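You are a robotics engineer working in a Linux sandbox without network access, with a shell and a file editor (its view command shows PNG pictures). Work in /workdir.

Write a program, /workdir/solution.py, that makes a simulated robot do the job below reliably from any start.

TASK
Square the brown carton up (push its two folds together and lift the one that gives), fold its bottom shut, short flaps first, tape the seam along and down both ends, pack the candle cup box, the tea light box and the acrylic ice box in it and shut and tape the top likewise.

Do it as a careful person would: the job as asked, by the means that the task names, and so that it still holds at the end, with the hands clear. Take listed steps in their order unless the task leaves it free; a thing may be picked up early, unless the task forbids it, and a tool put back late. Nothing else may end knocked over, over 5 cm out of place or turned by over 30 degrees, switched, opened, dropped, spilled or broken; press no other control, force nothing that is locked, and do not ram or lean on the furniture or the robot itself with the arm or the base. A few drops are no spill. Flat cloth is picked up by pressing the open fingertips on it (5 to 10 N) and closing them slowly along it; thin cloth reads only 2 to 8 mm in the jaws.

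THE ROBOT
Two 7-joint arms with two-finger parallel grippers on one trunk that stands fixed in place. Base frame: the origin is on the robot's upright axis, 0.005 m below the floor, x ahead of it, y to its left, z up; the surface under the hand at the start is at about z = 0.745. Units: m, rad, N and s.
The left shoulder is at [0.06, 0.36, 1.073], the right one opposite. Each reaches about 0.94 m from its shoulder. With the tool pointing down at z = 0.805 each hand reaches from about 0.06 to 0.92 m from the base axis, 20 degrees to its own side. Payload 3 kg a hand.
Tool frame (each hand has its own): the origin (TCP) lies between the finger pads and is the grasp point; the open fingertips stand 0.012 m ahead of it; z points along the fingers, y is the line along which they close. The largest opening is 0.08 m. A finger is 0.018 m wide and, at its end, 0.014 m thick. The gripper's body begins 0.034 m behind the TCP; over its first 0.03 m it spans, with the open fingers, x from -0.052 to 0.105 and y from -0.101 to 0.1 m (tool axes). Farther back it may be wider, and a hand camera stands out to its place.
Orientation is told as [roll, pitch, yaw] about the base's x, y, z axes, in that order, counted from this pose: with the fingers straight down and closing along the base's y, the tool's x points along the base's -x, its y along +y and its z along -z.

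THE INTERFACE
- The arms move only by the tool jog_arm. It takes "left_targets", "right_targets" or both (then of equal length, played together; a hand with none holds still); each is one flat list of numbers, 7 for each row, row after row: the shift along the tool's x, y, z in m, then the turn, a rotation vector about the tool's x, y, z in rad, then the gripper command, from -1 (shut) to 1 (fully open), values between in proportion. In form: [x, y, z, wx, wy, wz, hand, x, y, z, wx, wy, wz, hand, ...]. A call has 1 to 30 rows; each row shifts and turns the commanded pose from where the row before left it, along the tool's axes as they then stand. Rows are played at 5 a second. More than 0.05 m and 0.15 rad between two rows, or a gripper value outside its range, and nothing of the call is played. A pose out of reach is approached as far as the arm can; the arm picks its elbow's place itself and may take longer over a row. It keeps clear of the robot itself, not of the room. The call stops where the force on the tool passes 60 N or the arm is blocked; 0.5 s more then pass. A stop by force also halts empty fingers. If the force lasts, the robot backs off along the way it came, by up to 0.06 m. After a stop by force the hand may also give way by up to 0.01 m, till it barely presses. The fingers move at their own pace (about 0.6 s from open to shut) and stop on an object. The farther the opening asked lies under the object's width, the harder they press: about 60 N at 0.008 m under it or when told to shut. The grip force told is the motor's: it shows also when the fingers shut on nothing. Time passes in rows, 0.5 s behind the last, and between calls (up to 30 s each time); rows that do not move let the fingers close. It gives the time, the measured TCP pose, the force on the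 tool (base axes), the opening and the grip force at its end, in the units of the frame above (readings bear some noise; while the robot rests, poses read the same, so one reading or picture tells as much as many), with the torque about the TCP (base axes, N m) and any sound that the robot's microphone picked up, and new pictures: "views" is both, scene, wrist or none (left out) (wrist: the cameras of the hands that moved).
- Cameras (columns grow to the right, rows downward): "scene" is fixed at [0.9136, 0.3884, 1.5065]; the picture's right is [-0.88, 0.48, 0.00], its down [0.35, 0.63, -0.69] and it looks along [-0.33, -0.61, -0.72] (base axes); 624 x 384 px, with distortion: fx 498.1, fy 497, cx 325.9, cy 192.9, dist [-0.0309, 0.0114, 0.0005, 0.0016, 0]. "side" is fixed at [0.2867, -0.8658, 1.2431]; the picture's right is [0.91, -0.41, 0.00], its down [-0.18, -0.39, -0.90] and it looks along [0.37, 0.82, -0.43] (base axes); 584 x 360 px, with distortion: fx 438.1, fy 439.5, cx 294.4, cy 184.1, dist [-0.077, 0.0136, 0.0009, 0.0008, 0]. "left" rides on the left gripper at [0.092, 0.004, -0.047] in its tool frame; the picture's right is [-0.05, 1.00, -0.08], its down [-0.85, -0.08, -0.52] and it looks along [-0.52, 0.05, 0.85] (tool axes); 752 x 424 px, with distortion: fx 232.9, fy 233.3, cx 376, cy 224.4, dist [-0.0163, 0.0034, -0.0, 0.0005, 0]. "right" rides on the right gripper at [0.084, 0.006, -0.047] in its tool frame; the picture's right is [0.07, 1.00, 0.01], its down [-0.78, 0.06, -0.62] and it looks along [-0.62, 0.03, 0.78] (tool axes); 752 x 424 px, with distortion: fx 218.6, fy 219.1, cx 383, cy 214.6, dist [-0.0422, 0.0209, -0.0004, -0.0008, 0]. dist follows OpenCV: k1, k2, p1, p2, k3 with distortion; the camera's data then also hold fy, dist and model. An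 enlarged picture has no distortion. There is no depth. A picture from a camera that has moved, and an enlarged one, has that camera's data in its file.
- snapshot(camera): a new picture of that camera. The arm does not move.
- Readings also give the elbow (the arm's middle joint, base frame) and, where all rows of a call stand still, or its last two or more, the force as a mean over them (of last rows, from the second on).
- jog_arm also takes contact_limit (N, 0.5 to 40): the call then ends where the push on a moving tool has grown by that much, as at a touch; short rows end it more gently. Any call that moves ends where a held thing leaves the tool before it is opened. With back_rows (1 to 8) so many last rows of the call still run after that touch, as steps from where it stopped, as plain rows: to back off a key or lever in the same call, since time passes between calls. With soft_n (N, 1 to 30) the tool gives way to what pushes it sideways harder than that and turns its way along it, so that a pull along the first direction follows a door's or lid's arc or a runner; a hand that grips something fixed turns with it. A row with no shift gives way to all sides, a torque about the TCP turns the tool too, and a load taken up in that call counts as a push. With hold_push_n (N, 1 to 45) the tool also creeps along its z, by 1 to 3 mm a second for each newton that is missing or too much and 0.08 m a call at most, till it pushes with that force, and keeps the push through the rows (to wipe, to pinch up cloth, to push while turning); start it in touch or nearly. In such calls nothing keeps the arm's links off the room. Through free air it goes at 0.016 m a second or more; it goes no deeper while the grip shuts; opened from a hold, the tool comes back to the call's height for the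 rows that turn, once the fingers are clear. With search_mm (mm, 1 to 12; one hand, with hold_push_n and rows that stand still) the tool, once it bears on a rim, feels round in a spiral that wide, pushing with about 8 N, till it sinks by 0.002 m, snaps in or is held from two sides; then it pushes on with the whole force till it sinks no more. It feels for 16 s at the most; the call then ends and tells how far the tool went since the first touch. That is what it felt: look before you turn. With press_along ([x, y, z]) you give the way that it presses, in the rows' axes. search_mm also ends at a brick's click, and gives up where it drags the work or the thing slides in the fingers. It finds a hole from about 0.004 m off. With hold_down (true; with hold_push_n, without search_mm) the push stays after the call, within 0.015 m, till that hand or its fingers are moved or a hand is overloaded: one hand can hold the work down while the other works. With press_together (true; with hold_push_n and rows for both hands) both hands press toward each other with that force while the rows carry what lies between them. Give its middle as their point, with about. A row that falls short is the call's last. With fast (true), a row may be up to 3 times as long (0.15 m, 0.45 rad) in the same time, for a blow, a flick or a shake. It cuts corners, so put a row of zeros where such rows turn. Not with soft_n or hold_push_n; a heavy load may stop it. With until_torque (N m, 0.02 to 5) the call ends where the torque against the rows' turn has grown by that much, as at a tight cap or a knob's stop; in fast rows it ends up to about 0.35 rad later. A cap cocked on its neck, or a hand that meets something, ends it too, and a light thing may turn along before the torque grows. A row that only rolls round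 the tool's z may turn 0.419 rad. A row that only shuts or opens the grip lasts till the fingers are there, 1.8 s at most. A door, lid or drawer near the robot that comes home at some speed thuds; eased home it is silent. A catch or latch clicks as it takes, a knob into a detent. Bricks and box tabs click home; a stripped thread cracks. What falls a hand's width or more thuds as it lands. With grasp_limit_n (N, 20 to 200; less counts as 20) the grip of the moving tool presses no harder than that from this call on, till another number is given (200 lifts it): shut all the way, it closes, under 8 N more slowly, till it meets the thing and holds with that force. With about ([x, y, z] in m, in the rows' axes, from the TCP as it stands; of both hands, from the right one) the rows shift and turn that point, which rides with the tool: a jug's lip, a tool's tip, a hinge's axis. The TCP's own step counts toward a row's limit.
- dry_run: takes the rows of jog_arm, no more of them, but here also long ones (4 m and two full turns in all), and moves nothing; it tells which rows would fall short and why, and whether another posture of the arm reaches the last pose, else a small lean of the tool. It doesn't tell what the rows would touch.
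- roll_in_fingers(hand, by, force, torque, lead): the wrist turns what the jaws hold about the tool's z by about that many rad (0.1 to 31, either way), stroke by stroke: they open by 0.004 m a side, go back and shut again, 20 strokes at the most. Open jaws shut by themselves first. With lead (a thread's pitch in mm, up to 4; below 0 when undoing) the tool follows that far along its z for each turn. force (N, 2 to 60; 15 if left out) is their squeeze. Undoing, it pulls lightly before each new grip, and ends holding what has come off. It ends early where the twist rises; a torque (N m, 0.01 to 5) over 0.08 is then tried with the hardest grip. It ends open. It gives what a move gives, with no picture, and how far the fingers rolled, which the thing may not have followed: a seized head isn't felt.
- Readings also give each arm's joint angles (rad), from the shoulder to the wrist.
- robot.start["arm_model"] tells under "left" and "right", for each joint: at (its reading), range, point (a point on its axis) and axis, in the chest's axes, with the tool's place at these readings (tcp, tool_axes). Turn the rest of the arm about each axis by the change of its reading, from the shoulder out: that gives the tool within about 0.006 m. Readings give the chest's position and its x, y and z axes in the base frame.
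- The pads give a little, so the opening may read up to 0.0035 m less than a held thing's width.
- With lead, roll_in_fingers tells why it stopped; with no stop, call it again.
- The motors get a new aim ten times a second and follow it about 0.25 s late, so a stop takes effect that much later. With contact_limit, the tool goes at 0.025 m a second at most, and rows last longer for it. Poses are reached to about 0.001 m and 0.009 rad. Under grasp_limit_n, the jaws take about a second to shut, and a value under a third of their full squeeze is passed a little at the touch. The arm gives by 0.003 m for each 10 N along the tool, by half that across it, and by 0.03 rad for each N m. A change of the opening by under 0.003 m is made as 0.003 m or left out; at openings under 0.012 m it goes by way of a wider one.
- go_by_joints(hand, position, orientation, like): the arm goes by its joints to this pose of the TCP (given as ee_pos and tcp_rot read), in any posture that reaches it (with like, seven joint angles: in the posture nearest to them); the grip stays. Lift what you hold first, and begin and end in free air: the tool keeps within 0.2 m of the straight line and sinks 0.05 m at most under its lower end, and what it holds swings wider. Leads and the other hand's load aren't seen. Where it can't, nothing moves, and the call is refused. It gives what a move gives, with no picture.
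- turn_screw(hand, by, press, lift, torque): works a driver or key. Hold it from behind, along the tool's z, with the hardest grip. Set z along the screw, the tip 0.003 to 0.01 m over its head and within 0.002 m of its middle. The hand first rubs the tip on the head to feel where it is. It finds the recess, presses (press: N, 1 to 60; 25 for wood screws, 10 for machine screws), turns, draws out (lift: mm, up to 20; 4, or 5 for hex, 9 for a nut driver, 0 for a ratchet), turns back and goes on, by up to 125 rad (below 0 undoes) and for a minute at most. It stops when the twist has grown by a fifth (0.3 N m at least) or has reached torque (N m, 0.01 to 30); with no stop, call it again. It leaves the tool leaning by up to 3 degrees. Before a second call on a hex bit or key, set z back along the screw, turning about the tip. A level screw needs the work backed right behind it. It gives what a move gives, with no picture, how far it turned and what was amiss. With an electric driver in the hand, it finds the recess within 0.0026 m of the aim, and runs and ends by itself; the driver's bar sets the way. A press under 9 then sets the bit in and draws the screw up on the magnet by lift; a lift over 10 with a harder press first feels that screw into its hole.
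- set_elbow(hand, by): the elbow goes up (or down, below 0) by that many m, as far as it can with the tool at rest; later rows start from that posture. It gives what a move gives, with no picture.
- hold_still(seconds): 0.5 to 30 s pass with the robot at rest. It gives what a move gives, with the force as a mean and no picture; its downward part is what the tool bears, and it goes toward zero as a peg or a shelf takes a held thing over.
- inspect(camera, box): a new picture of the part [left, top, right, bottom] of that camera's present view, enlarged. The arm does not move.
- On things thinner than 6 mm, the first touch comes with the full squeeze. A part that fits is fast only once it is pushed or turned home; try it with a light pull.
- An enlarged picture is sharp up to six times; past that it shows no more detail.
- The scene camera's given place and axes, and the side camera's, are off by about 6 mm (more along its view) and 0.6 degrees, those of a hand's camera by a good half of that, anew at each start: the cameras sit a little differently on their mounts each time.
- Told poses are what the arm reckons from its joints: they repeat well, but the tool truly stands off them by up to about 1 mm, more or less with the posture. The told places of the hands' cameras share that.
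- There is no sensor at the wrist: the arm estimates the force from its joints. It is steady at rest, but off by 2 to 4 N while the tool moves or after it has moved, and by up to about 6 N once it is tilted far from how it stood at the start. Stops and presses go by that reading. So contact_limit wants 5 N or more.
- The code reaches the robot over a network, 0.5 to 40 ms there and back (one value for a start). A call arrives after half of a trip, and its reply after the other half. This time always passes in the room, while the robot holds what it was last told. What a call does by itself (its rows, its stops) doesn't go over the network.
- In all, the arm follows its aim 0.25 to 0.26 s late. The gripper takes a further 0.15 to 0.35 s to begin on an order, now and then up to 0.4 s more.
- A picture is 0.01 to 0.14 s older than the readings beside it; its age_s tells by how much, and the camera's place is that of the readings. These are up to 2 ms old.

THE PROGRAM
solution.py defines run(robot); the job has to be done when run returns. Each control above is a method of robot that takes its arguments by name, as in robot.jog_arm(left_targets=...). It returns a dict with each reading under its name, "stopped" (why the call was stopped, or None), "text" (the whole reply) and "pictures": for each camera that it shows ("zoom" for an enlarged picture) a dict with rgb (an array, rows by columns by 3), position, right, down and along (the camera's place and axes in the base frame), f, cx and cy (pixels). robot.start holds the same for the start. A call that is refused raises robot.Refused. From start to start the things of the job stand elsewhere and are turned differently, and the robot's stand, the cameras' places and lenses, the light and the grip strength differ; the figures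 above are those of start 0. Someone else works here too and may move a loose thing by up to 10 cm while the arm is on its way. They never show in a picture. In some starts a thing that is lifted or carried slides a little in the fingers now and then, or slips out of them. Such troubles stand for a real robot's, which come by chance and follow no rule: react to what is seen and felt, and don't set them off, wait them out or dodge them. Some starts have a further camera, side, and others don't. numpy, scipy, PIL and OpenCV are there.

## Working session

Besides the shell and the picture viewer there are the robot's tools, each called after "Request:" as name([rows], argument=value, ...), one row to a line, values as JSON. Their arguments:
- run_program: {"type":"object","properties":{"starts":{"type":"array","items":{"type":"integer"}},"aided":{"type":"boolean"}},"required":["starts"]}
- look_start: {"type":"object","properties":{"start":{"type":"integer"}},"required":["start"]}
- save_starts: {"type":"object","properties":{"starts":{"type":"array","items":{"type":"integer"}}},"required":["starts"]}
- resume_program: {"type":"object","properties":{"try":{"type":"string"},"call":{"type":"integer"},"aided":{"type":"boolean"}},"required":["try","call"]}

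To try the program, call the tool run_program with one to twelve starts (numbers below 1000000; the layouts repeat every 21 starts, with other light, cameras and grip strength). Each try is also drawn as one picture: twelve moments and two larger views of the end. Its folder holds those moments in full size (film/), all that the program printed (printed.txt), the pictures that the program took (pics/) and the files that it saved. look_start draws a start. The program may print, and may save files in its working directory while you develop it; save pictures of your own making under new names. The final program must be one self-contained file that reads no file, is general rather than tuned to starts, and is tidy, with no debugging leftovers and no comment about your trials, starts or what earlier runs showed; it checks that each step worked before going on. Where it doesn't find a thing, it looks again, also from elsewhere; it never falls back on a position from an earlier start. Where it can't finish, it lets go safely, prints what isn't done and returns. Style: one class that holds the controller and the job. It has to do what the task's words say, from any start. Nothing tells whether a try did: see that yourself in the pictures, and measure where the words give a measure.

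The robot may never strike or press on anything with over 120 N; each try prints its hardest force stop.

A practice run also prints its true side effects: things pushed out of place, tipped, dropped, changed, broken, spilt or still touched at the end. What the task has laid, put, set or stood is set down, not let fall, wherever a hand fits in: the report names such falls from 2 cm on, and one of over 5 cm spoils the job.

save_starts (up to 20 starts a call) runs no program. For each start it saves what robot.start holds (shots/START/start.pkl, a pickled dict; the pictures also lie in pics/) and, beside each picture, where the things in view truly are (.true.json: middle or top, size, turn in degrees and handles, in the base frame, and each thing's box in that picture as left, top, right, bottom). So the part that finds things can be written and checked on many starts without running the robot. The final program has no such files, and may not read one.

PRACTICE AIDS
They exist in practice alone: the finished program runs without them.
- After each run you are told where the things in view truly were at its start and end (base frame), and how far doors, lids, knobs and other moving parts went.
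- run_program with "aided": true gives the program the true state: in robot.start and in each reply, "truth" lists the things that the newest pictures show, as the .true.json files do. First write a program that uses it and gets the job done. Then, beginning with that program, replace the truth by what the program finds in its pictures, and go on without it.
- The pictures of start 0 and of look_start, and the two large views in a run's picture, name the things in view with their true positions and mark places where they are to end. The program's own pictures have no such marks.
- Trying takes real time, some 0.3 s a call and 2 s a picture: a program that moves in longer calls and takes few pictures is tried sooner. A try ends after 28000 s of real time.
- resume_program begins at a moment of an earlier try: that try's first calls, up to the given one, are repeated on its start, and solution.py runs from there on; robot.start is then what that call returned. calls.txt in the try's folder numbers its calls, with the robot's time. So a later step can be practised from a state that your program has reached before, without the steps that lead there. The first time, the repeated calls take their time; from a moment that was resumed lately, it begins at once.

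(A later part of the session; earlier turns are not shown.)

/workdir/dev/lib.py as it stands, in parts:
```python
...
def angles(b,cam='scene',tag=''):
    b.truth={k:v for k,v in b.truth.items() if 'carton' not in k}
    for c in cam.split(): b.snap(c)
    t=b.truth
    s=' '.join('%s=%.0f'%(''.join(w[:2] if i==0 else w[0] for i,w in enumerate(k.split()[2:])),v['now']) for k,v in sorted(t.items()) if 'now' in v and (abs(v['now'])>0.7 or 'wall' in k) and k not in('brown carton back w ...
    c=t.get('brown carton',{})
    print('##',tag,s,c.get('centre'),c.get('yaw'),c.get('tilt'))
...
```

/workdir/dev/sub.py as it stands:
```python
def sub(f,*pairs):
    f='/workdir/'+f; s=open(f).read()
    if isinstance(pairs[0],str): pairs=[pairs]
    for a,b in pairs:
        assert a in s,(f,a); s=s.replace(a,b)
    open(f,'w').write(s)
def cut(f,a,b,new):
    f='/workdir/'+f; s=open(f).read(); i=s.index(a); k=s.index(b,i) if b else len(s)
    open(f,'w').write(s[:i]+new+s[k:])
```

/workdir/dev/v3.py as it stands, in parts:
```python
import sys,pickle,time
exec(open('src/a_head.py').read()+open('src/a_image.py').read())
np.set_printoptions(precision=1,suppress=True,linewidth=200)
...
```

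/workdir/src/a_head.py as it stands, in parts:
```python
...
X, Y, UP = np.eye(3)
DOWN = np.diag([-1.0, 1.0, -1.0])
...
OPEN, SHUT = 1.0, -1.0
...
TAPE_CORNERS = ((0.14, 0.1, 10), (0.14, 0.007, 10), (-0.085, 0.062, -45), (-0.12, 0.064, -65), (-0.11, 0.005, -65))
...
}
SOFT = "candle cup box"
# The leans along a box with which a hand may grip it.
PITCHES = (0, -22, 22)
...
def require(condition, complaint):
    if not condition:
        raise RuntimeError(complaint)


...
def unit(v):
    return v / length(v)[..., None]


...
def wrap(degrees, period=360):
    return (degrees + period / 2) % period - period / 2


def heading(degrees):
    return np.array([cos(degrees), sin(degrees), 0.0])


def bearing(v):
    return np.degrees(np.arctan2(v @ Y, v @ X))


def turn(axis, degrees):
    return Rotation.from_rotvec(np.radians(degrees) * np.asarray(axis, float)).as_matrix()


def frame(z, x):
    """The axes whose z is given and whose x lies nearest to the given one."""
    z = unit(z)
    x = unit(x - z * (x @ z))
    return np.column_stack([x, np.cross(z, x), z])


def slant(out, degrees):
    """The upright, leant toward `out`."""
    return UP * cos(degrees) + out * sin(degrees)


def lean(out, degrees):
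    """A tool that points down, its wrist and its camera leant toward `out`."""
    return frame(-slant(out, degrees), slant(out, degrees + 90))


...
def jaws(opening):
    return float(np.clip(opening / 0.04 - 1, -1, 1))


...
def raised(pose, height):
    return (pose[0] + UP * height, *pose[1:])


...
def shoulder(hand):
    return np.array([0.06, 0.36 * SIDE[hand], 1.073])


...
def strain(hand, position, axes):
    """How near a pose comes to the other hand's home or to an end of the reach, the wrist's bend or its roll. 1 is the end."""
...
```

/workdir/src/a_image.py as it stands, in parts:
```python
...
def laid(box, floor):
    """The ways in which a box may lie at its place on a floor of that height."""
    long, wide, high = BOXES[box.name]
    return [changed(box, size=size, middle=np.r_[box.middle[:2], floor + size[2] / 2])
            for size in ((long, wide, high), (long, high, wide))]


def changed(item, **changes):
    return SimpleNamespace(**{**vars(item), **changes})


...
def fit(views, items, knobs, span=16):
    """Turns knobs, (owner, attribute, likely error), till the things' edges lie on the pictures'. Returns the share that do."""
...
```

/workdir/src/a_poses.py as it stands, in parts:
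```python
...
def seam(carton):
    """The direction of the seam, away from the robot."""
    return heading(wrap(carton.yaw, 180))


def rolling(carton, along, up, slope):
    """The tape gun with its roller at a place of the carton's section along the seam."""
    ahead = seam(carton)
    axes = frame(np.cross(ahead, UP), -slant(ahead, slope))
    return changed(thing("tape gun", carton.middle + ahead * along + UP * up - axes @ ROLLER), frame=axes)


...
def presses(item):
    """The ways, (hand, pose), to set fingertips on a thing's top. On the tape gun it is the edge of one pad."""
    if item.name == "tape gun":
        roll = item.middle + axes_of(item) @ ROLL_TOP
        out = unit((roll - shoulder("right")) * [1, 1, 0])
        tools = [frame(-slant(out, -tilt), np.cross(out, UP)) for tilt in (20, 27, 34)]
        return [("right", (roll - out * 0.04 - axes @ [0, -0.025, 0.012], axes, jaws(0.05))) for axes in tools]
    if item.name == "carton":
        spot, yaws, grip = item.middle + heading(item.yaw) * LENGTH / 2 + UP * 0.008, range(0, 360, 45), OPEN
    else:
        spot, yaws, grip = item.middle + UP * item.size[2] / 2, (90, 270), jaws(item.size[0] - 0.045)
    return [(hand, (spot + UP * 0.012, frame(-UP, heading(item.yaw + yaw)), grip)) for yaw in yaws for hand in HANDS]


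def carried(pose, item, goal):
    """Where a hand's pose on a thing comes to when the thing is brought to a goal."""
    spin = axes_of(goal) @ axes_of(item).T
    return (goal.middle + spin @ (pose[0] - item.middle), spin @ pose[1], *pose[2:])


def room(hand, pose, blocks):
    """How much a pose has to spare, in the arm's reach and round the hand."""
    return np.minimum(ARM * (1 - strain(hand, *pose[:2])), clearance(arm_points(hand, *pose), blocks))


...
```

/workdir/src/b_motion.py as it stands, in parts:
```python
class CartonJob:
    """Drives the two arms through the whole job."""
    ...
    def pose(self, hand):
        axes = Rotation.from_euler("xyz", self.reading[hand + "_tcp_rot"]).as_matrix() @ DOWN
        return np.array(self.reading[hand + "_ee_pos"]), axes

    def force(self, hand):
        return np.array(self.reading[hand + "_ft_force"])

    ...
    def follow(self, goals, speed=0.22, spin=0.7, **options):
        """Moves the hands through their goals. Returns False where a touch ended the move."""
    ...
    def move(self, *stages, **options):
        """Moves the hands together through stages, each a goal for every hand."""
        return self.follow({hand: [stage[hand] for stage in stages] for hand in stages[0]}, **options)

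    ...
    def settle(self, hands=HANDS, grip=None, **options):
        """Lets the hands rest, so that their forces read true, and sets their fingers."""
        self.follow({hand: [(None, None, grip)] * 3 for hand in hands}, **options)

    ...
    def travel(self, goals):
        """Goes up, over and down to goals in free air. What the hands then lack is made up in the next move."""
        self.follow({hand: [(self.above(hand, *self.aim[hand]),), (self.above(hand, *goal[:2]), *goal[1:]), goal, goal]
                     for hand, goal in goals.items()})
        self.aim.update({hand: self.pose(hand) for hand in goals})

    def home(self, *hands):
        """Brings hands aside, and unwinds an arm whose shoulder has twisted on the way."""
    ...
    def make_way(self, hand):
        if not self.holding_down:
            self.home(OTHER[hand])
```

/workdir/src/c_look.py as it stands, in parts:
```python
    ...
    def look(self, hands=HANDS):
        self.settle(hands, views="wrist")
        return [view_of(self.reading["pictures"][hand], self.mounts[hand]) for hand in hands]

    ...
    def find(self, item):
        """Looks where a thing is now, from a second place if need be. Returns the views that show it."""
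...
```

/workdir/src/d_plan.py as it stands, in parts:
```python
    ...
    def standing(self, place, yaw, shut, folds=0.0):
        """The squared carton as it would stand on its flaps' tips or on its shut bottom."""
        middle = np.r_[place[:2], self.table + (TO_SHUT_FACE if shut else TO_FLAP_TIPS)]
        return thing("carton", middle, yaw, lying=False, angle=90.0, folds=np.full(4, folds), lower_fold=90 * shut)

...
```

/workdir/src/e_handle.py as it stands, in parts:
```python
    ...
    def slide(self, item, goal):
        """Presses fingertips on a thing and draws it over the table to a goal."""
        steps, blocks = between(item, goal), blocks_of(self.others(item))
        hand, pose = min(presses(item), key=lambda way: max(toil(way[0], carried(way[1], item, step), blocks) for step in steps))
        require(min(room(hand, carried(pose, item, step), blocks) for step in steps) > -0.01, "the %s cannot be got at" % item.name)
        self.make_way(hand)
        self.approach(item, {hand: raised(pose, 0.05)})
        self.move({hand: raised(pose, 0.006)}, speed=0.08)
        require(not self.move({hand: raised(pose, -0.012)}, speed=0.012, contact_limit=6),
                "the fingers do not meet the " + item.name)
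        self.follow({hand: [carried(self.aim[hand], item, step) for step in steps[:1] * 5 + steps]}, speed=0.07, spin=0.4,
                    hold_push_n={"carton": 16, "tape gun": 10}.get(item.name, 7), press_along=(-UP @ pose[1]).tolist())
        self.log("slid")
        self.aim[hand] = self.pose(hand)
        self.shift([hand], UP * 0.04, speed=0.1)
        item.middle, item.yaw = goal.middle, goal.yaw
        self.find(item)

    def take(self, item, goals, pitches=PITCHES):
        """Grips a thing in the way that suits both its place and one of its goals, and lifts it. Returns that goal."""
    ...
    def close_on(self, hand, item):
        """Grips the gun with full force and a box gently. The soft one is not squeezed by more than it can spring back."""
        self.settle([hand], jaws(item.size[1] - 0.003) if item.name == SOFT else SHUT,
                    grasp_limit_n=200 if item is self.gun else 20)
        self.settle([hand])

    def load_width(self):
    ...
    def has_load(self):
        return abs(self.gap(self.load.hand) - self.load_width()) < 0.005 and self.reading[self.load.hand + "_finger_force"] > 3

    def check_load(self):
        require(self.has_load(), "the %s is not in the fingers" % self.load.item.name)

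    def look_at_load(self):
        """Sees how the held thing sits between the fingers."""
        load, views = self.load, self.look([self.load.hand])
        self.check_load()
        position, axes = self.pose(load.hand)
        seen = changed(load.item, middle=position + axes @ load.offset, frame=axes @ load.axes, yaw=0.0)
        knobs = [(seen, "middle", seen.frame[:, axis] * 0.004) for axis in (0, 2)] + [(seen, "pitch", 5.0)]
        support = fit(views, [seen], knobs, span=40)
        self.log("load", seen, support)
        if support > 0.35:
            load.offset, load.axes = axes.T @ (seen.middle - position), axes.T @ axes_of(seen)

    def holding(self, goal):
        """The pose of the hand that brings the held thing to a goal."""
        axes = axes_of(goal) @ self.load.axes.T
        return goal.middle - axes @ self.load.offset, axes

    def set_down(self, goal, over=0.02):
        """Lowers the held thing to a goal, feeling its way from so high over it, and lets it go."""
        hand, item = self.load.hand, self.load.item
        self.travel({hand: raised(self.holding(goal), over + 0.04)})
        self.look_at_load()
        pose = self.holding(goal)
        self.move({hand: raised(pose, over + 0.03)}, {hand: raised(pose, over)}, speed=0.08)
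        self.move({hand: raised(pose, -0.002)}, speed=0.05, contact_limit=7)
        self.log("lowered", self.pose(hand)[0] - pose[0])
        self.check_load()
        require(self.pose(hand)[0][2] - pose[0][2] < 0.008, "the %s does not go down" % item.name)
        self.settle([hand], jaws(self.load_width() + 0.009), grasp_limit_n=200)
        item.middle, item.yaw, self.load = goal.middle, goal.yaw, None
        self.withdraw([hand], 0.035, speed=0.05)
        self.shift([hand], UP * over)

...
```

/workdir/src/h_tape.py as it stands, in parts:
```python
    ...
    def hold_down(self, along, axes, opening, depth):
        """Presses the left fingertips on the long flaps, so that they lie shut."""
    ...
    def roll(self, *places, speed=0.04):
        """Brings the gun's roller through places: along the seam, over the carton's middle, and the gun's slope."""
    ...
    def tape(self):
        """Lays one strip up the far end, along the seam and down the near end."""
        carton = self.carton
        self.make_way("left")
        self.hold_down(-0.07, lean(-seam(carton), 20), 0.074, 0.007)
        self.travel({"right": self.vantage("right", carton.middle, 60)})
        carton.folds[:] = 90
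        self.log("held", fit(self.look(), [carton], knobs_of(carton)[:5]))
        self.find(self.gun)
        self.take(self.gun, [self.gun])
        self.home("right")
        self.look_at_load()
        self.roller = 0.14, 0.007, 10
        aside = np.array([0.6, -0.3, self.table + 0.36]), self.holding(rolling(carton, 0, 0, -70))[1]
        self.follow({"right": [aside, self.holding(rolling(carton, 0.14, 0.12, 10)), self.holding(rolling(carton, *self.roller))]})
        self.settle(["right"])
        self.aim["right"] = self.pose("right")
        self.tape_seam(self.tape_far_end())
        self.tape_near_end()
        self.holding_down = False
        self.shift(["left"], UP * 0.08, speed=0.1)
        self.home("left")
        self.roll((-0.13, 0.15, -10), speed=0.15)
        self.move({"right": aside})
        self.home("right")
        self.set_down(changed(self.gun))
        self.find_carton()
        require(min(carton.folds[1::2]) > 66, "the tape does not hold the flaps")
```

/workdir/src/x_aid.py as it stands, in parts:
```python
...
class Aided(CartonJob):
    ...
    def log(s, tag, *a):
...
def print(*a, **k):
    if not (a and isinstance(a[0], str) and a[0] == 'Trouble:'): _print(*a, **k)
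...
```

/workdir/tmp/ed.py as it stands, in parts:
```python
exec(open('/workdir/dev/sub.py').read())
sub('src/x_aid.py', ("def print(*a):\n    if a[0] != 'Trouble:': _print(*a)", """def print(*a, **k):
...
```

```bash
cd /workdir && cat dev/looks.py | head -30; ls runs/075_start3/pics | grep -E "^2(1[0-9]|3|4)" | grep png | tr '\n' ' '; echo; ls runs/075_start12/pics | grep png | tail -60 | tr '\n' ' '; grep -H "load: tape" runs/07[2-5]*/log.txt | sed 's/runs.//; s/.log.txt//; s/load: tape gun//' | tr -s ' ' | cut -c1-130
```

```text
import glob, pickle, sys, re
src = ''.join(open(f).read() for f in sorted(glob.glob('/workdir/src/[a-x]_*.py')))
exec(compile(src, 'all', 'exec'))
def load(f):
    d = pickle.load(open(f, 'rb')); st = SimpleNamespace(**d['state'])
    views = [view_of({**p, 'rgb': cv2.imdecode(p['rgb'], -1)}, st.mounts[p['hand']]) for p in d['pics']]
    return views, st, d['truth']
def tagged(pattern, tag):
    for log in sorted(glob.glob('/workdir/runs/%s/log.txt' % pattern)):
        for l in open(log):
            m = re.match(r'(\d+) %s' % tag, l)
            if m:
                f = log.replace('log.txt', 'look_%s.pkl' % m.group(1))
                if os.path.exists(f): yield f, l
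def true_folds(c, truth):
    out = np.full(4, np.nan)
    for k, v in truth.items():
        if 'flap' in k and v['centre'][2] > c.middle[2]:
            w = k.split()[2]; wall = truth.get('brown carton' if w == 'front' else 'brown carton %s wall' % w) or v
            d = np.array(wall['centre']) - c.middle
            a, b = np.linalg.solve(np.array([heading(c.yaw), heading(c.yaw + c.angle)])[:, :2].T, d[:2])
            out[(1 if b > 0 else 3) if w in ('front', 'back') else (0 if a > 0 else 2)] = v['now']
    return out
211_left.png 211_right.png 215_scene.png 216_side.png 230_left.png 233_scene.png 234_side.png 236_left.png 236_right.png 237_scene.png 238_side.png 240_right.png 242_right.png 248_right.png 
221_right.png 224_scene.png 225_side.png 230_right.png 232_right.png 236_scene.png 237_side.png 240_right.png 242_right.png 245_left.png 248_scene.png 249_side.png 251_left.png 251_right.png 252_scene.png 253_side.png 255_right.png 257_right.png 263_right.png 282_scene.png 283_side.png 295_scene.png 296_side.png 302_right.png 305_scene.png 306_side.png 312_left.png 312_right.png 315_left.png 318_scene.png 319_side.png 321_left.png 321_right.png 322_scene.png 323_side.png 325_right.png 327_right.png 333_right.png 335_scene.png 336_side.png 342_right.png 345_scene.png 346_side.png 352_left.png 352_right.png 355_left.png 358_scene.png 359_side.png 361_left.png 361_right.png 362_scene.png 363_side.png 365_right.png 367_right.png 373_right.png 375_scene.png 376_side.png 382_right.png 385_scene.png 386_side.png 072_start13:197 off [-0. -0. -2.] yaw 0.6 pitch -3.2 shift [-0.9 -0. 2.2] support 0.53 gap 0.0219 23 N
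072_start13:225 off [ 1. 0. -2.] yaw -0.0 pitch -3.4 shift [-0.2 -0. 2. ] support 0.51 gap 0.0219 22 N
072_start13:256 off [1. 0. 1.] yaw 0.1 pitch 0.7 shift [-0. 0. -0.] support 0.47 gap 0.0219 22 N
073_start13:470 off [-1. 1. -2.] yaw 0.0 pitch -3.0 shift [ 0.5 -0. 1.7] support 0.54 gap 0.0219 23 N
073_start13:504 off [-1. 1. 0.] yaw -0.2 pitch 0.3 shift [-0. -0. 0.2] support 0.51 gap 0.0219 23 N
073_start13:525 off [-1. -1. -3.] yaw -0.0 pitch 0.9 shift [2.9 0. 2.9] support 0.43 gap 0.0219 23 N
074_start1:245 off [ 0. -1. -1.] yaw 0.4 pitch 0.1 shift [ 0.1 -0. 0.4] support 0.58 gap 0.0221 35 N
074_start1:281 off [-1. -2. 0.] yaw 0.1 pitch 0.0 shift [ 1.5 -0. 0. ] support 0.54 gap 0.0221 35 N
074_start1:566 off [ 0. -1. -0.] yaw 0.0 pitch -0.4 shift [0. 0. 0.4] support 0.51 gap 0.0221 35 N
074_start1:600 off [ 1. -1. -0.] yaw 0.3 pitch 0.1 shift [0.3 0. 0. ] support 0.61 gap 0.0221 35 N
074_start10:233 off [ 2. -0. 0.] yaw -0.1 pitch -0.8 shift [-2.3 -0. 0.2] support 0.61 gap 0.0220 67 N
074_start10:270 off [ 2. 3. -0.] yaw 0.3 pitch -0.6 shift [-1. -0. 0.3] support 0.72 gap 0.0220 67 N
074_start14:216 off [-2. 0. 0.] yaw -0.1 pitch 0.0 shift [-0. -0. 0.] support 0.00 gap 0.0220 56 N
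074_start14:249 off [-2. -1. -0.] yaw -0.2 pitch 0.0 shift [0. 0. 0.] support 0.00 gap 0.0220 56 N
074_start14:469 off [-0. -1. -0.] yaw 0.0 pitch 0.0 shift [ 0. 0. -0.] support 0.00 gap 0.0220 56 N
074_start14:504 off [ 0. -1. 1.] yaw 0.3 pitch 0.0 shift [ 0. 0. -0.] support 0.00 gap 0.0220 56 N
074_start18:217 off [-1. -1. 0.] yaw 0.1 pitch 0.3 shift [ 0.4 -0. -0.6] support 0.43 gap 0.0219 58 N
074_start18:251 off [ 0. -1. -1.] yaw -0.1 pitch -0.2 shift [-0.1 -0. 0.3] support 0.44 gap 0.0219 59 N
074_start18:484 off [ 1. 0. -1.] yaw -0.3 pitch -0.1 shift [-0.2 0. -0.4] support 0.45 gap 0.0219 58 N
074_start18:520 off [-1. -2. -0.] yaw 0.3 pitch 0.1 shift [ 2.8 0. -0.6] support 0.45 gap 0.0219 58 N
074_start18:541 off [-1. -1. 1.] yaw -0.1 pitch 0.2 shift [ 0.9 -0. -1. ] support 0.45 gap 0.0219 58 N
074_start2:267 off [ 4. 1. -2.] yaw -0.0 pitch -1.1 shift [-4.2 -0. 2. ] support 0.26 gap 0.0220 34 N
074_start2:303 off [ 3. 2. -2.] yaw -0.3 pitch -0.9 shift [-3.9 0. 1.8] support 0.26 gap 0.0220 34 N
074_start2:557 off [ 2. 0. -1.] yaw 0.1 pitch -1.1 shift [-2.6 -0. 1.2] support 0.25 gap 0.0220 34 N
074_start2:592 off [ 4. 2. -3.] yaw -0.2 pitch -1.3 shift [-4.6 0. 1.7] support 0.27 gap 0.0220 34 N
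074_start5:324 off [-2. -0. -1.] yaw 0.1 pitch -0.5 shift [0.5 0. 1.8] support 0.70 gap 0.0220 33 N
074_start5:355 off [ 1. -4. -0.] yaw 0.2 pitch 0.4 shift [ 1.9 -0. -0.3] support 0.60 gap 0.0220 33 N
074_start5:560 off [ 2. -1. -0.] yaw 0.2 pitch -0.9 shift [-3. -0. 1.4] support 0.69 gap 0.0220 33 N
074_start5:595 off [0. 3. 0.] yaw -0.1 pitch 0.4 shift [-2. -0. -0.4] support 0.87 gap 0.0220 33 N
074_start7:225 off [ 2. -1. -2.] yaw 0.0 pitch -3.8 shift [-3.2 -0. 2.3] support 0.37 gap 0.0221 56 N
074_start7:242 off [2. 1. 7.] yaw -0.5 pitch 1.0 shift [ 0.6 0. -1.9] support 0.35 gap 0.0221 56 N
074_start9:227 off [-3. -1. -5.] yaw -0.1 pitch 0.0 shift [2.8 0. 4.9] support 0.54 gap 0.0221 34 N
074_start9:264 off [-1. -8. -5.] yaw -0.4 pitch -0.1 shift [2.1 0. 0.5] support 0.36 gap 0.0221 34 N
075_start10:230 off [ 1. -0. -0.] yaw 0.2 pitch -1.6 shift [-0.9 -0. 0.1] support 0.58 gap 0.0220 67 N
075_start10:265 off [1. 1. 0.] yaw -0.3 pitch 0.3 shift [-1. 0. 0.3] support 0.62 gap 0.0220 67 N
075_start10:461 off [ 1. -1. -0.] yaw 0.1 pitch -1.7 shift [-1.3 0. -0.1] support 0.56 gap 0.0220 67 N
075_start10:498 off [2. 2. 1.] yaw -0.2 pitch 0.7 shift [-1.2 0. -0.1] support 0.70 gap 0.0220 67 N
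075_start12:233 off [ 1. -1. 3.] yaw -0.2 pitch 5.5 shift [-0.1 0. -2.5] support 0.40 gap 0.0220 21 N
075_start12:271 off [ 1. -1. 12.] yaw 0.0 pitch -2.5 shift [ 0.2 -0. -0.5] support 0.19 gap 0.0220 21 N
075_start12:302 off [ 2. -1. 12.] yaw 0.1 pitch -1.3 shift [ 0.4 -0. 0.8] support 0.20 gap 0.0220 21 N
075_start12:311 off [ 2. 0. 11.] yaw 0.6 pitch 1.8 shift [1. 0. 1.2] support 0.24 gap 0.0220 21 N
075_start12:342 off [ 2. -1. 11.] yaw 0.3 pitch -2.1 shift [0.6 0. 0.7] support 0.22 gap 0.0220 21 N
075_start12:351 off [ 3. 1. 10.] yaw 0.5 pitch -1.3 shift [0.5 0. 2.7] support 0.17 gap 0.0220 21 N
075_start17:207 off [-2. -1. 2.] yaw 0.2 pitch 0.8 shift [ 2.5 0. -2.1] support 0.42 gap 0.0219 58 N
075_start17:240 off [-1. -3. 1.] yaw 0.4 pitch -0.5 shift [ 0.8 -0. 0.3] support 0.42 gap 0.0219 58 N
075_start17:468 off [-3. -1. 2.] yaw -0.2 pitch 1.0 shift [ 3.1 0. -1.9] support 0.40 gap 0.0219 58 N
075_start17:503 off [-2. -3. 2.] yaw -0.0 pitch -0.6 shift [ 2. -0. -1.3] support 0.39 gap 0.0222 58 N
075_start3:217 off [ 2. -1. 13.] yaw -0.3 pitch 2.0 shift [-0.3 -0. 1.1] support 0.20 gap 0.0220 21 N
075_start3:254 off [ 4. -1. 11.] yaw 0.4 pitch -5.6 shift [ 1.6 -0. 2.3] support 0.22 gap 0.0220 21 N
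```

```bash
cd /workdir && cat crop.py | head -20; python3 - <<'E'
import cv2,numpy as np
def L(f): return cv2.imread('runs/'+f)
a=[L('075_start12/pics/'+n) for n in ('283_side.png','296_side.png')]
b=[L('075_start12/pics/'+n) for n in ('263_right.png','333_right.png')]
a=[cv2.resize(x,(752,464)) for x in a]
cv2.imwrite('tmp/a.png',np.vstack([np.hstack(a),np.hstack(b)]))
E
```

```text
import sys,cv2,numpy as np,os
# usage: crop.py cols scale x0,y0,x1,y1 files... [x0,y0,x1,y1 files...]
cols=int(sys.argv[1]); S=float(sys.argv[2]); ims=[]
for a in sys.argv[3:]:
    if not a.endswith('png'): x0,y0,x1,y1=map(int,a.split(',')); continue
    i=cv2.resize(cv2.imread(a)[y0:y1,x0:x1],None,fx=S,fy=S,interpolation=cv2.INTER_CUBIC); cv2.putText(i,os.path.basename(a)[:-4],(4,14),0,0.5,(0,0,255),1,cv2.LINE_AA); ims.append(i)
H=max(i.shape[0] for i in ims); W=max(i.shape[1] for i in ims); ims=[np.pad(i,((0,H-i.shape[0]),(0,W-i.shape[1]),(0,0))) for i in ims]
while len(ims)%cols: ims.append(ims[0]*0)
cv2.imwrite('/workdir/tmp/a.png',np.vstack([np.hstack(ims[k:k+cols]) for k in range(0,len(ims),cols)]))
```

View /workdir/tmp/a.png

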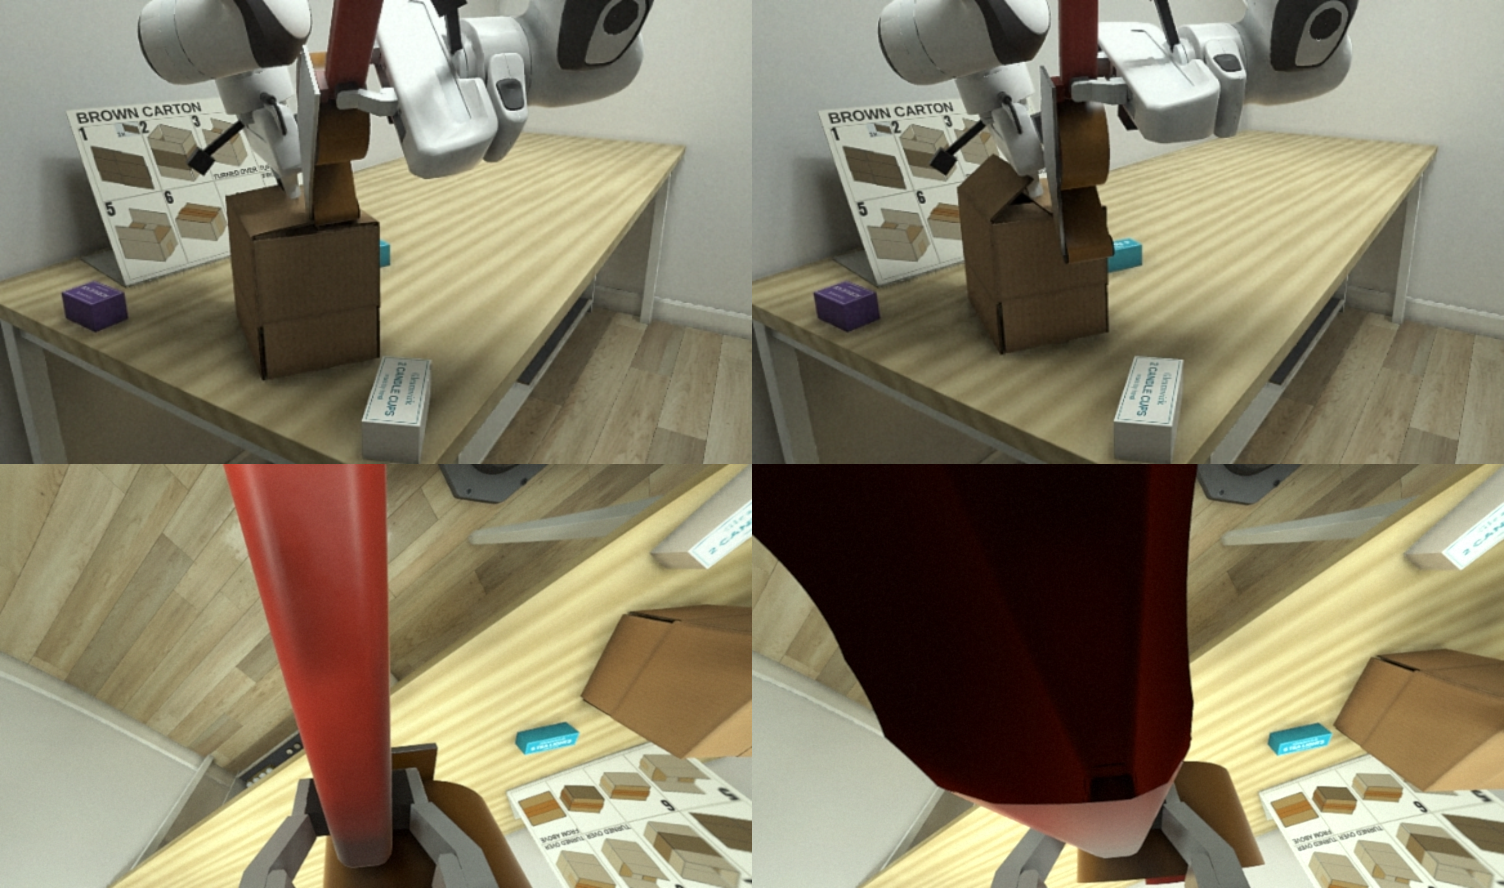

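```bash
cd /workdir && python3 - <<'E'
import glob,re,numpy as np
for f in sorted(glob.glob('runs/07[2-5]*/log.txt')):
    L=open(f).read().split('\n'); last=None
    for l in L:
        m=re.search(r'mid \[(.*?)\] yaw (\S+)',l)
        if ' carton: ' in l and m: last=(np.array(m.group(1).split(),float),float(m.group(2)),l.split('carton:')[1].split('ang')[0])
        if ' held: ' in l and m and last:
            print(f[5:16],np.round((np.array(m.group(1).split(),float)-last[0])*1000),round((float(m.group(2))-last[1]+90)%180-90,1),'| before',last[2])
E
```

```text
072_start13 [-1.  0.  0.] 0.2 | before  off [-1.  0. -0.] yaw 0.3 
073_start13 [0. 0. 0.] -0.1 | before  off [-1.  0.  1.] yaw 0.2 
074_start1/ [ 0. -2.  0.] -0.1 | before  off [-0. -1.  1.] yaw 0.6 
074_start1/ [0. 1. 0.] 0.0 | before  off [-1.  0.  1.] yaw 0.6 
074_start1/ [1. 0. 0.] 0.1 | before  off [-0.  0.  1.] yaw 0.6 
074_start10 [ 1. -1.  0.] 0.1 | before  off [0. 0. 0.] yaw -0.2 
074_start14 [ 0. -4. -1.] 0.6 | before  off [-1. -0. -0.] yaw 0.4 
074_start14 [0. 0. 0.] 0.1 | before  off [-2.  0.  1.] yaw 0.1 
074_start18 [ 0. -1.  0.] -0.1 | before  off [ 0. -0. -0.] yaw 0.2 
074_start18 [ 0.  0. -1.] 0.0 | before  off [-1. -1.  1.] yaw 0.4 
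074_start18 [ 0.  0. -1.] 0.0 | before  off [-1. -0.  1.] yaw 0.5 
074_start2/ [ 0. -1. -1.] 0.1 | before  off [-0.  0.  0.] yaw 0.3 
074_start2/ [0. 0. 0.] 0.1 | before  off [-2.  1.  1.] yaw 0.3 
074_start5/ [ 0. -3.  0.] 0.0 | before  off [ 0. -0.  1.] yaw 0.1 
074_start5/ [0. 0. 0.] 0.0 | before  off [-1.  0.  1.] yaw 0.4 
074_start7/ [-21.  32.   0.] -10.8 | before  off [-1.  0.  1.] yaw 1.1 
074_start9/ [-33.  33.   0.] -13.9 | before  off [ 1.  0. -0.] yaw -0.3 
075_start10 [ 1. -1.  0.] -0.3 | before  off [ 0. -0.  0.] yaw 0.0 
075_start10 [0. 0. 0.] -0.1 | before  off [-0. -0.  1.] yaw 0.0 
075_start12 [-1.  1.  0.] -0.7 | before  off [1. 1. 0.] yaw 0.3 
075_start12 [0. 2. 0.] -0.8 | before  off [1. 1. 0.] yaw 0.3 
075_start12 [ 0. -1.  0.] 0.1 | before  off [1. 1. 0.] yaw 0.4 
075_start17 [ 0.  0. -1.] 0.2 | before  off [-1.  1. -0.] yaw 0.4 
075_start17 [0. 0. 0.] 0.0 | before  off [-2.  1.  1.] yaw -0.1 
075_start3/ [1. 1. 0.] -0.3 | before  off [0. 1. 1.] yaw -0.3 
```

```bash
cd /workdir && cat > tmp/e.py <<'E'
exec(open('/workdir/dev/sub.py').read())
sub('src/a_poses.py',('''        out = unit((roll - shoulder("right")) * [1, 1, 0])
        tools = [frame(-slant(out, -tilt), np.cross(out, UP)) for tilt in (20, 27, 34)]
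        return [("right", (roll - out * 0.04 - axes @ [0, -0.025, 0.012], axes, jaws(0.05))) for axes in tools]''',
'''        off_handle = wrap(bearing(roll - shoulder("right")) - item.yaw - 8)
        out = heading(item.yaw + 8 + np.copysign(max(abs(off_handle), 22), off_handle))
        tools = [frame(-slant(out, -tilt), np.cross(out, UP)) for tilt in (20, 27, 34, 41)]
        return [("right", (roll - out * 0.043 - axes @ [0, -0.015, 0.012], axes, jaws(0.03))) for axes in tools]'''))
sub('src/e_handle.py',
('''        require(min(room(hand, carried(pose, item, step), blocks) for step in steps) > -0.01, "the %s cannot be got at" % item.name)
''','''        require(min(room(hand, carried(pose, item, step), blocks) for step in steps) > (-0.04 if self.carton.lying else -0.01),
                "the %s cannot be got at" % item.name)
'''),
('''        """Grips the gun with full force and a box gently. The soft one is not squeezed by more than it can spring back."""
        self.settle([hand], jaws(item.size[1] - 0.003) if item.name == SOFT else SHUT,
                    grasp_limit_n=200 if item is self.gun else 20)
        self.settle([hand])
''','''        """Grips the gun with full force. A box, whichever face it lies on, is squeezed no more than it can spring back."""
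        if item is self.gun:
            return self.follow({hand: [(None, None, SHUT)] * 6}, grasp_limit_n=200)
        for box in laid(item, item.middle[2] - item.size[2] / 2):
            self.follow({hand: [(None, None, jaws(box.size[1] - 0.003))] * 6}, grasp_limit_n=20)
            if self.squeezes(hand):
                return vars(item).update(vars(box))

    def squeezes(self, hand):
        return self.reading[hand + "_finger_force"] > 3
'''),
('''< 0.005 and self.reading[self.load.hand + "_finger_force"] > 3''','''< 0.005 and self.squeezes(self.load.hand)'''),
('''    def look_at_load(self):
        """Sees how the held thing sits between the fingers."""
        load, views = self.load, self.look([self.load.hand])
        self.check_load()
        position, axes = self.pose(load.hand)
        seen = changed(load.item, middle=position + axes @ load.offset, frame=axes @ load.axes, yaw=0.0)
        knobs = [(seen, "middle", seen.frame[:, axis] * 0.004) for axis in (0, 2)] + [(seen, "pitch", 5.0)]
        support = fit(views, [seen], knobs, span=40)
        self.log("load", seen, support)
''','''    def look_at_load(self, hand, droops=(0,)):
        """Sees with a hand's camera how the held thing sits between the fingers, where it may have drooped by such angles."""
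        load, views, found = self.load, self.look([hand]), []
        self.check_load()
        position, axes = self.pose(load.hand)
        for droop in droops:
            seen = changed(load.item, middle=position + axes @ load.offset, frame=axes @ load.axes, yaw=0.0, pitch=droop)
            knobs = [(seen, "middle", seen.frame[:, axis] * 0.004) for axis in (0, 2)] + [(seen, "pitch", 5.0)]
            found.append((fit(views, [seen], knobs, span=40), seen))
        support, seen = max(found, key=first)
        self.log("load", seen, support)
'''),
('''        self.look_at_load()
''','''        self.look_at_load(hand)
'''),
('''        self.move({hand: raised(pose, -0.002)}, speed=0.05, contact_limit=7)
''','''        self.follow({hand: [raised(pose, height) for height in np.linspace(0.006, -0.002, 5)]}, speed=0.05, contact_limit=7)
'''))
sub('src/a_head.py','SOFT = "candle cup box"\n','')
cut('src/h_tape.py','        self.make_way("left")\n        self.hold_down(-0.07','        self.settle(["right"])\n        self.aim["right"]','''        self.find(self.gun)
        self.take(self.gun, [self.gun])
        self.home("right")
        self.roller = 0.14, 0.12, 10
        aside = np.array([0.6, -0.3, self.table + 0.36]), self.holding(rolling(carton, 0, 0, -70))[1]
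        self.follow({"right": [aside, self.holding(rolling(carton, *self.roller))]})
        self.travel({"left": (carton.middle - seam(carton) * 0.04 + UP * 0.34, lean(-seam(carton), 45), OPEN)})
        self.look_at_load("left", (0, 7, 14, 21))
        self.hold_down(-0.07, lean(-seam(carton), 20), 0.074, 0.007)
        self.roll(self.roller, (0.14, 0.007, 10), speed=0.15)
''')
sub('src/h_tape.py','''        self.set_down(changed(self.gun))
''','''        carton.folds[:] = 90
        self.set_down(changed(self.gun))
''')
E
python3 tmp/e.py; cat > tmp/st.py <<'E'
import sys,pickle,glob,re
exec(''.join(open(f).read() for f in sorted(glob.glob('src/[a-w]_*.py'))))
np.set_printoptions(precision=2,suppress=True,linewidth=200)
W={}
for f in sorted(glob.glob('runs/07[2-5]*/log.txt')):
    for l in open(f):
        m=re.search(r'work: \[(.*?)\] \{True: (\S+),',l)
        if m: W[int(f.split('start')[1].split('/')[0])]=(np.array(m.group(1).split(),float),float(m.group(2)))
j=CartonJob.__new__(CartonJob); j.table=0.74
for k,(p,y) in sorted(W.items()):
    o=[]
    for shut in (False,True):
        c=j.standing(p,y,shut)
        o.append([strain('left',c.middle-seam(c)*0.04+UP*0.34,lean(-seam(c),45))]+[max(strain('right',g.middle,g.frame@turn(Y,-d)@DOWN) for g in [rolling(c,*pl) for pl in part]) for d in (0,20) for part in (TAPE_CORNERS[:2],TAPE_CORNERS[2:])])
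    print(k,p[:2],y,*np.array(o))
E
python3 tmp/st.py
```

```text
1 [ 0.59 -0.03] 0.0 [0.85 0.97 0.94 0.98 1.09] [0.85 0.97 0.92 0.98 1.11]
2 [ 0.61 -0.02] 0.0 [0.85 0.97 0.91 0.98 1.09] [0.85 0.97 0.91 0.98 1.1 ]
3 [ 0.56 -0.02] 0.0 [0.85 0.97 0.96 0.98 1.14] [0.85 0.97 0.94 0.98 1.15]
5 [ 0.59 -0.02] 0.0 [0.85 0.97 0.93 0.98 1.11] [0.85 0.97 0.91 0.98 1.12]
6 [ 0.56 -0.02] 0.0 [0.85 0.97 0.96 0.98 1.14] [0.85 0.97 0.94 0.98 1.15]
7 [ 0.62 -0.13] 0.0 [0.86 0.96 0.95 0.98 1.02] [0.86 0.96 0.92 0.97 1.  ]
8 [0.53 0.  ] 0.0 [0.85 0.97 0.98 0.98 1.15] [0.85 0.97 0.95 0.98 1.16]
9 [ 0.56 -0.14] 10.0 [0.89 0.94 0.97 0.95 1.07] [0.89 0.94 0.94 0.95 1.05]
10 [0.51 0.16] 10.0 [0.85 0.98 0.92 1.   1.14] [0.85 0.98 0.92 0.99 1.14]
12 [ 0.59 -0.03] 0.0 [0.85 0.97 0.94 0.98 1.09] [0.85 0.97 0.92 0.98 1.11]
14 [0.48 0.06] 10.0 [0.87 0.97 0.97 0.98 1.15] [0.87 0.97 0.95 0.98 1.15]
15 [ 0.59 -0.08] 0.0 [0.86 0.96 0.97 0.97 1.02] [0.86 0.96 0.95 0.97 1.03]
17 [0.56 0.02] 0.0 [0.85 0.97 0.93 0.98 1.15] [0.85 0.97 0.92 0.98 1.15]
18 [0.46 0.08] 10.0 [0.87 0.97 0.97 0.98 1.15] [0.87 0.97 0.95 0.98 1.16]
```

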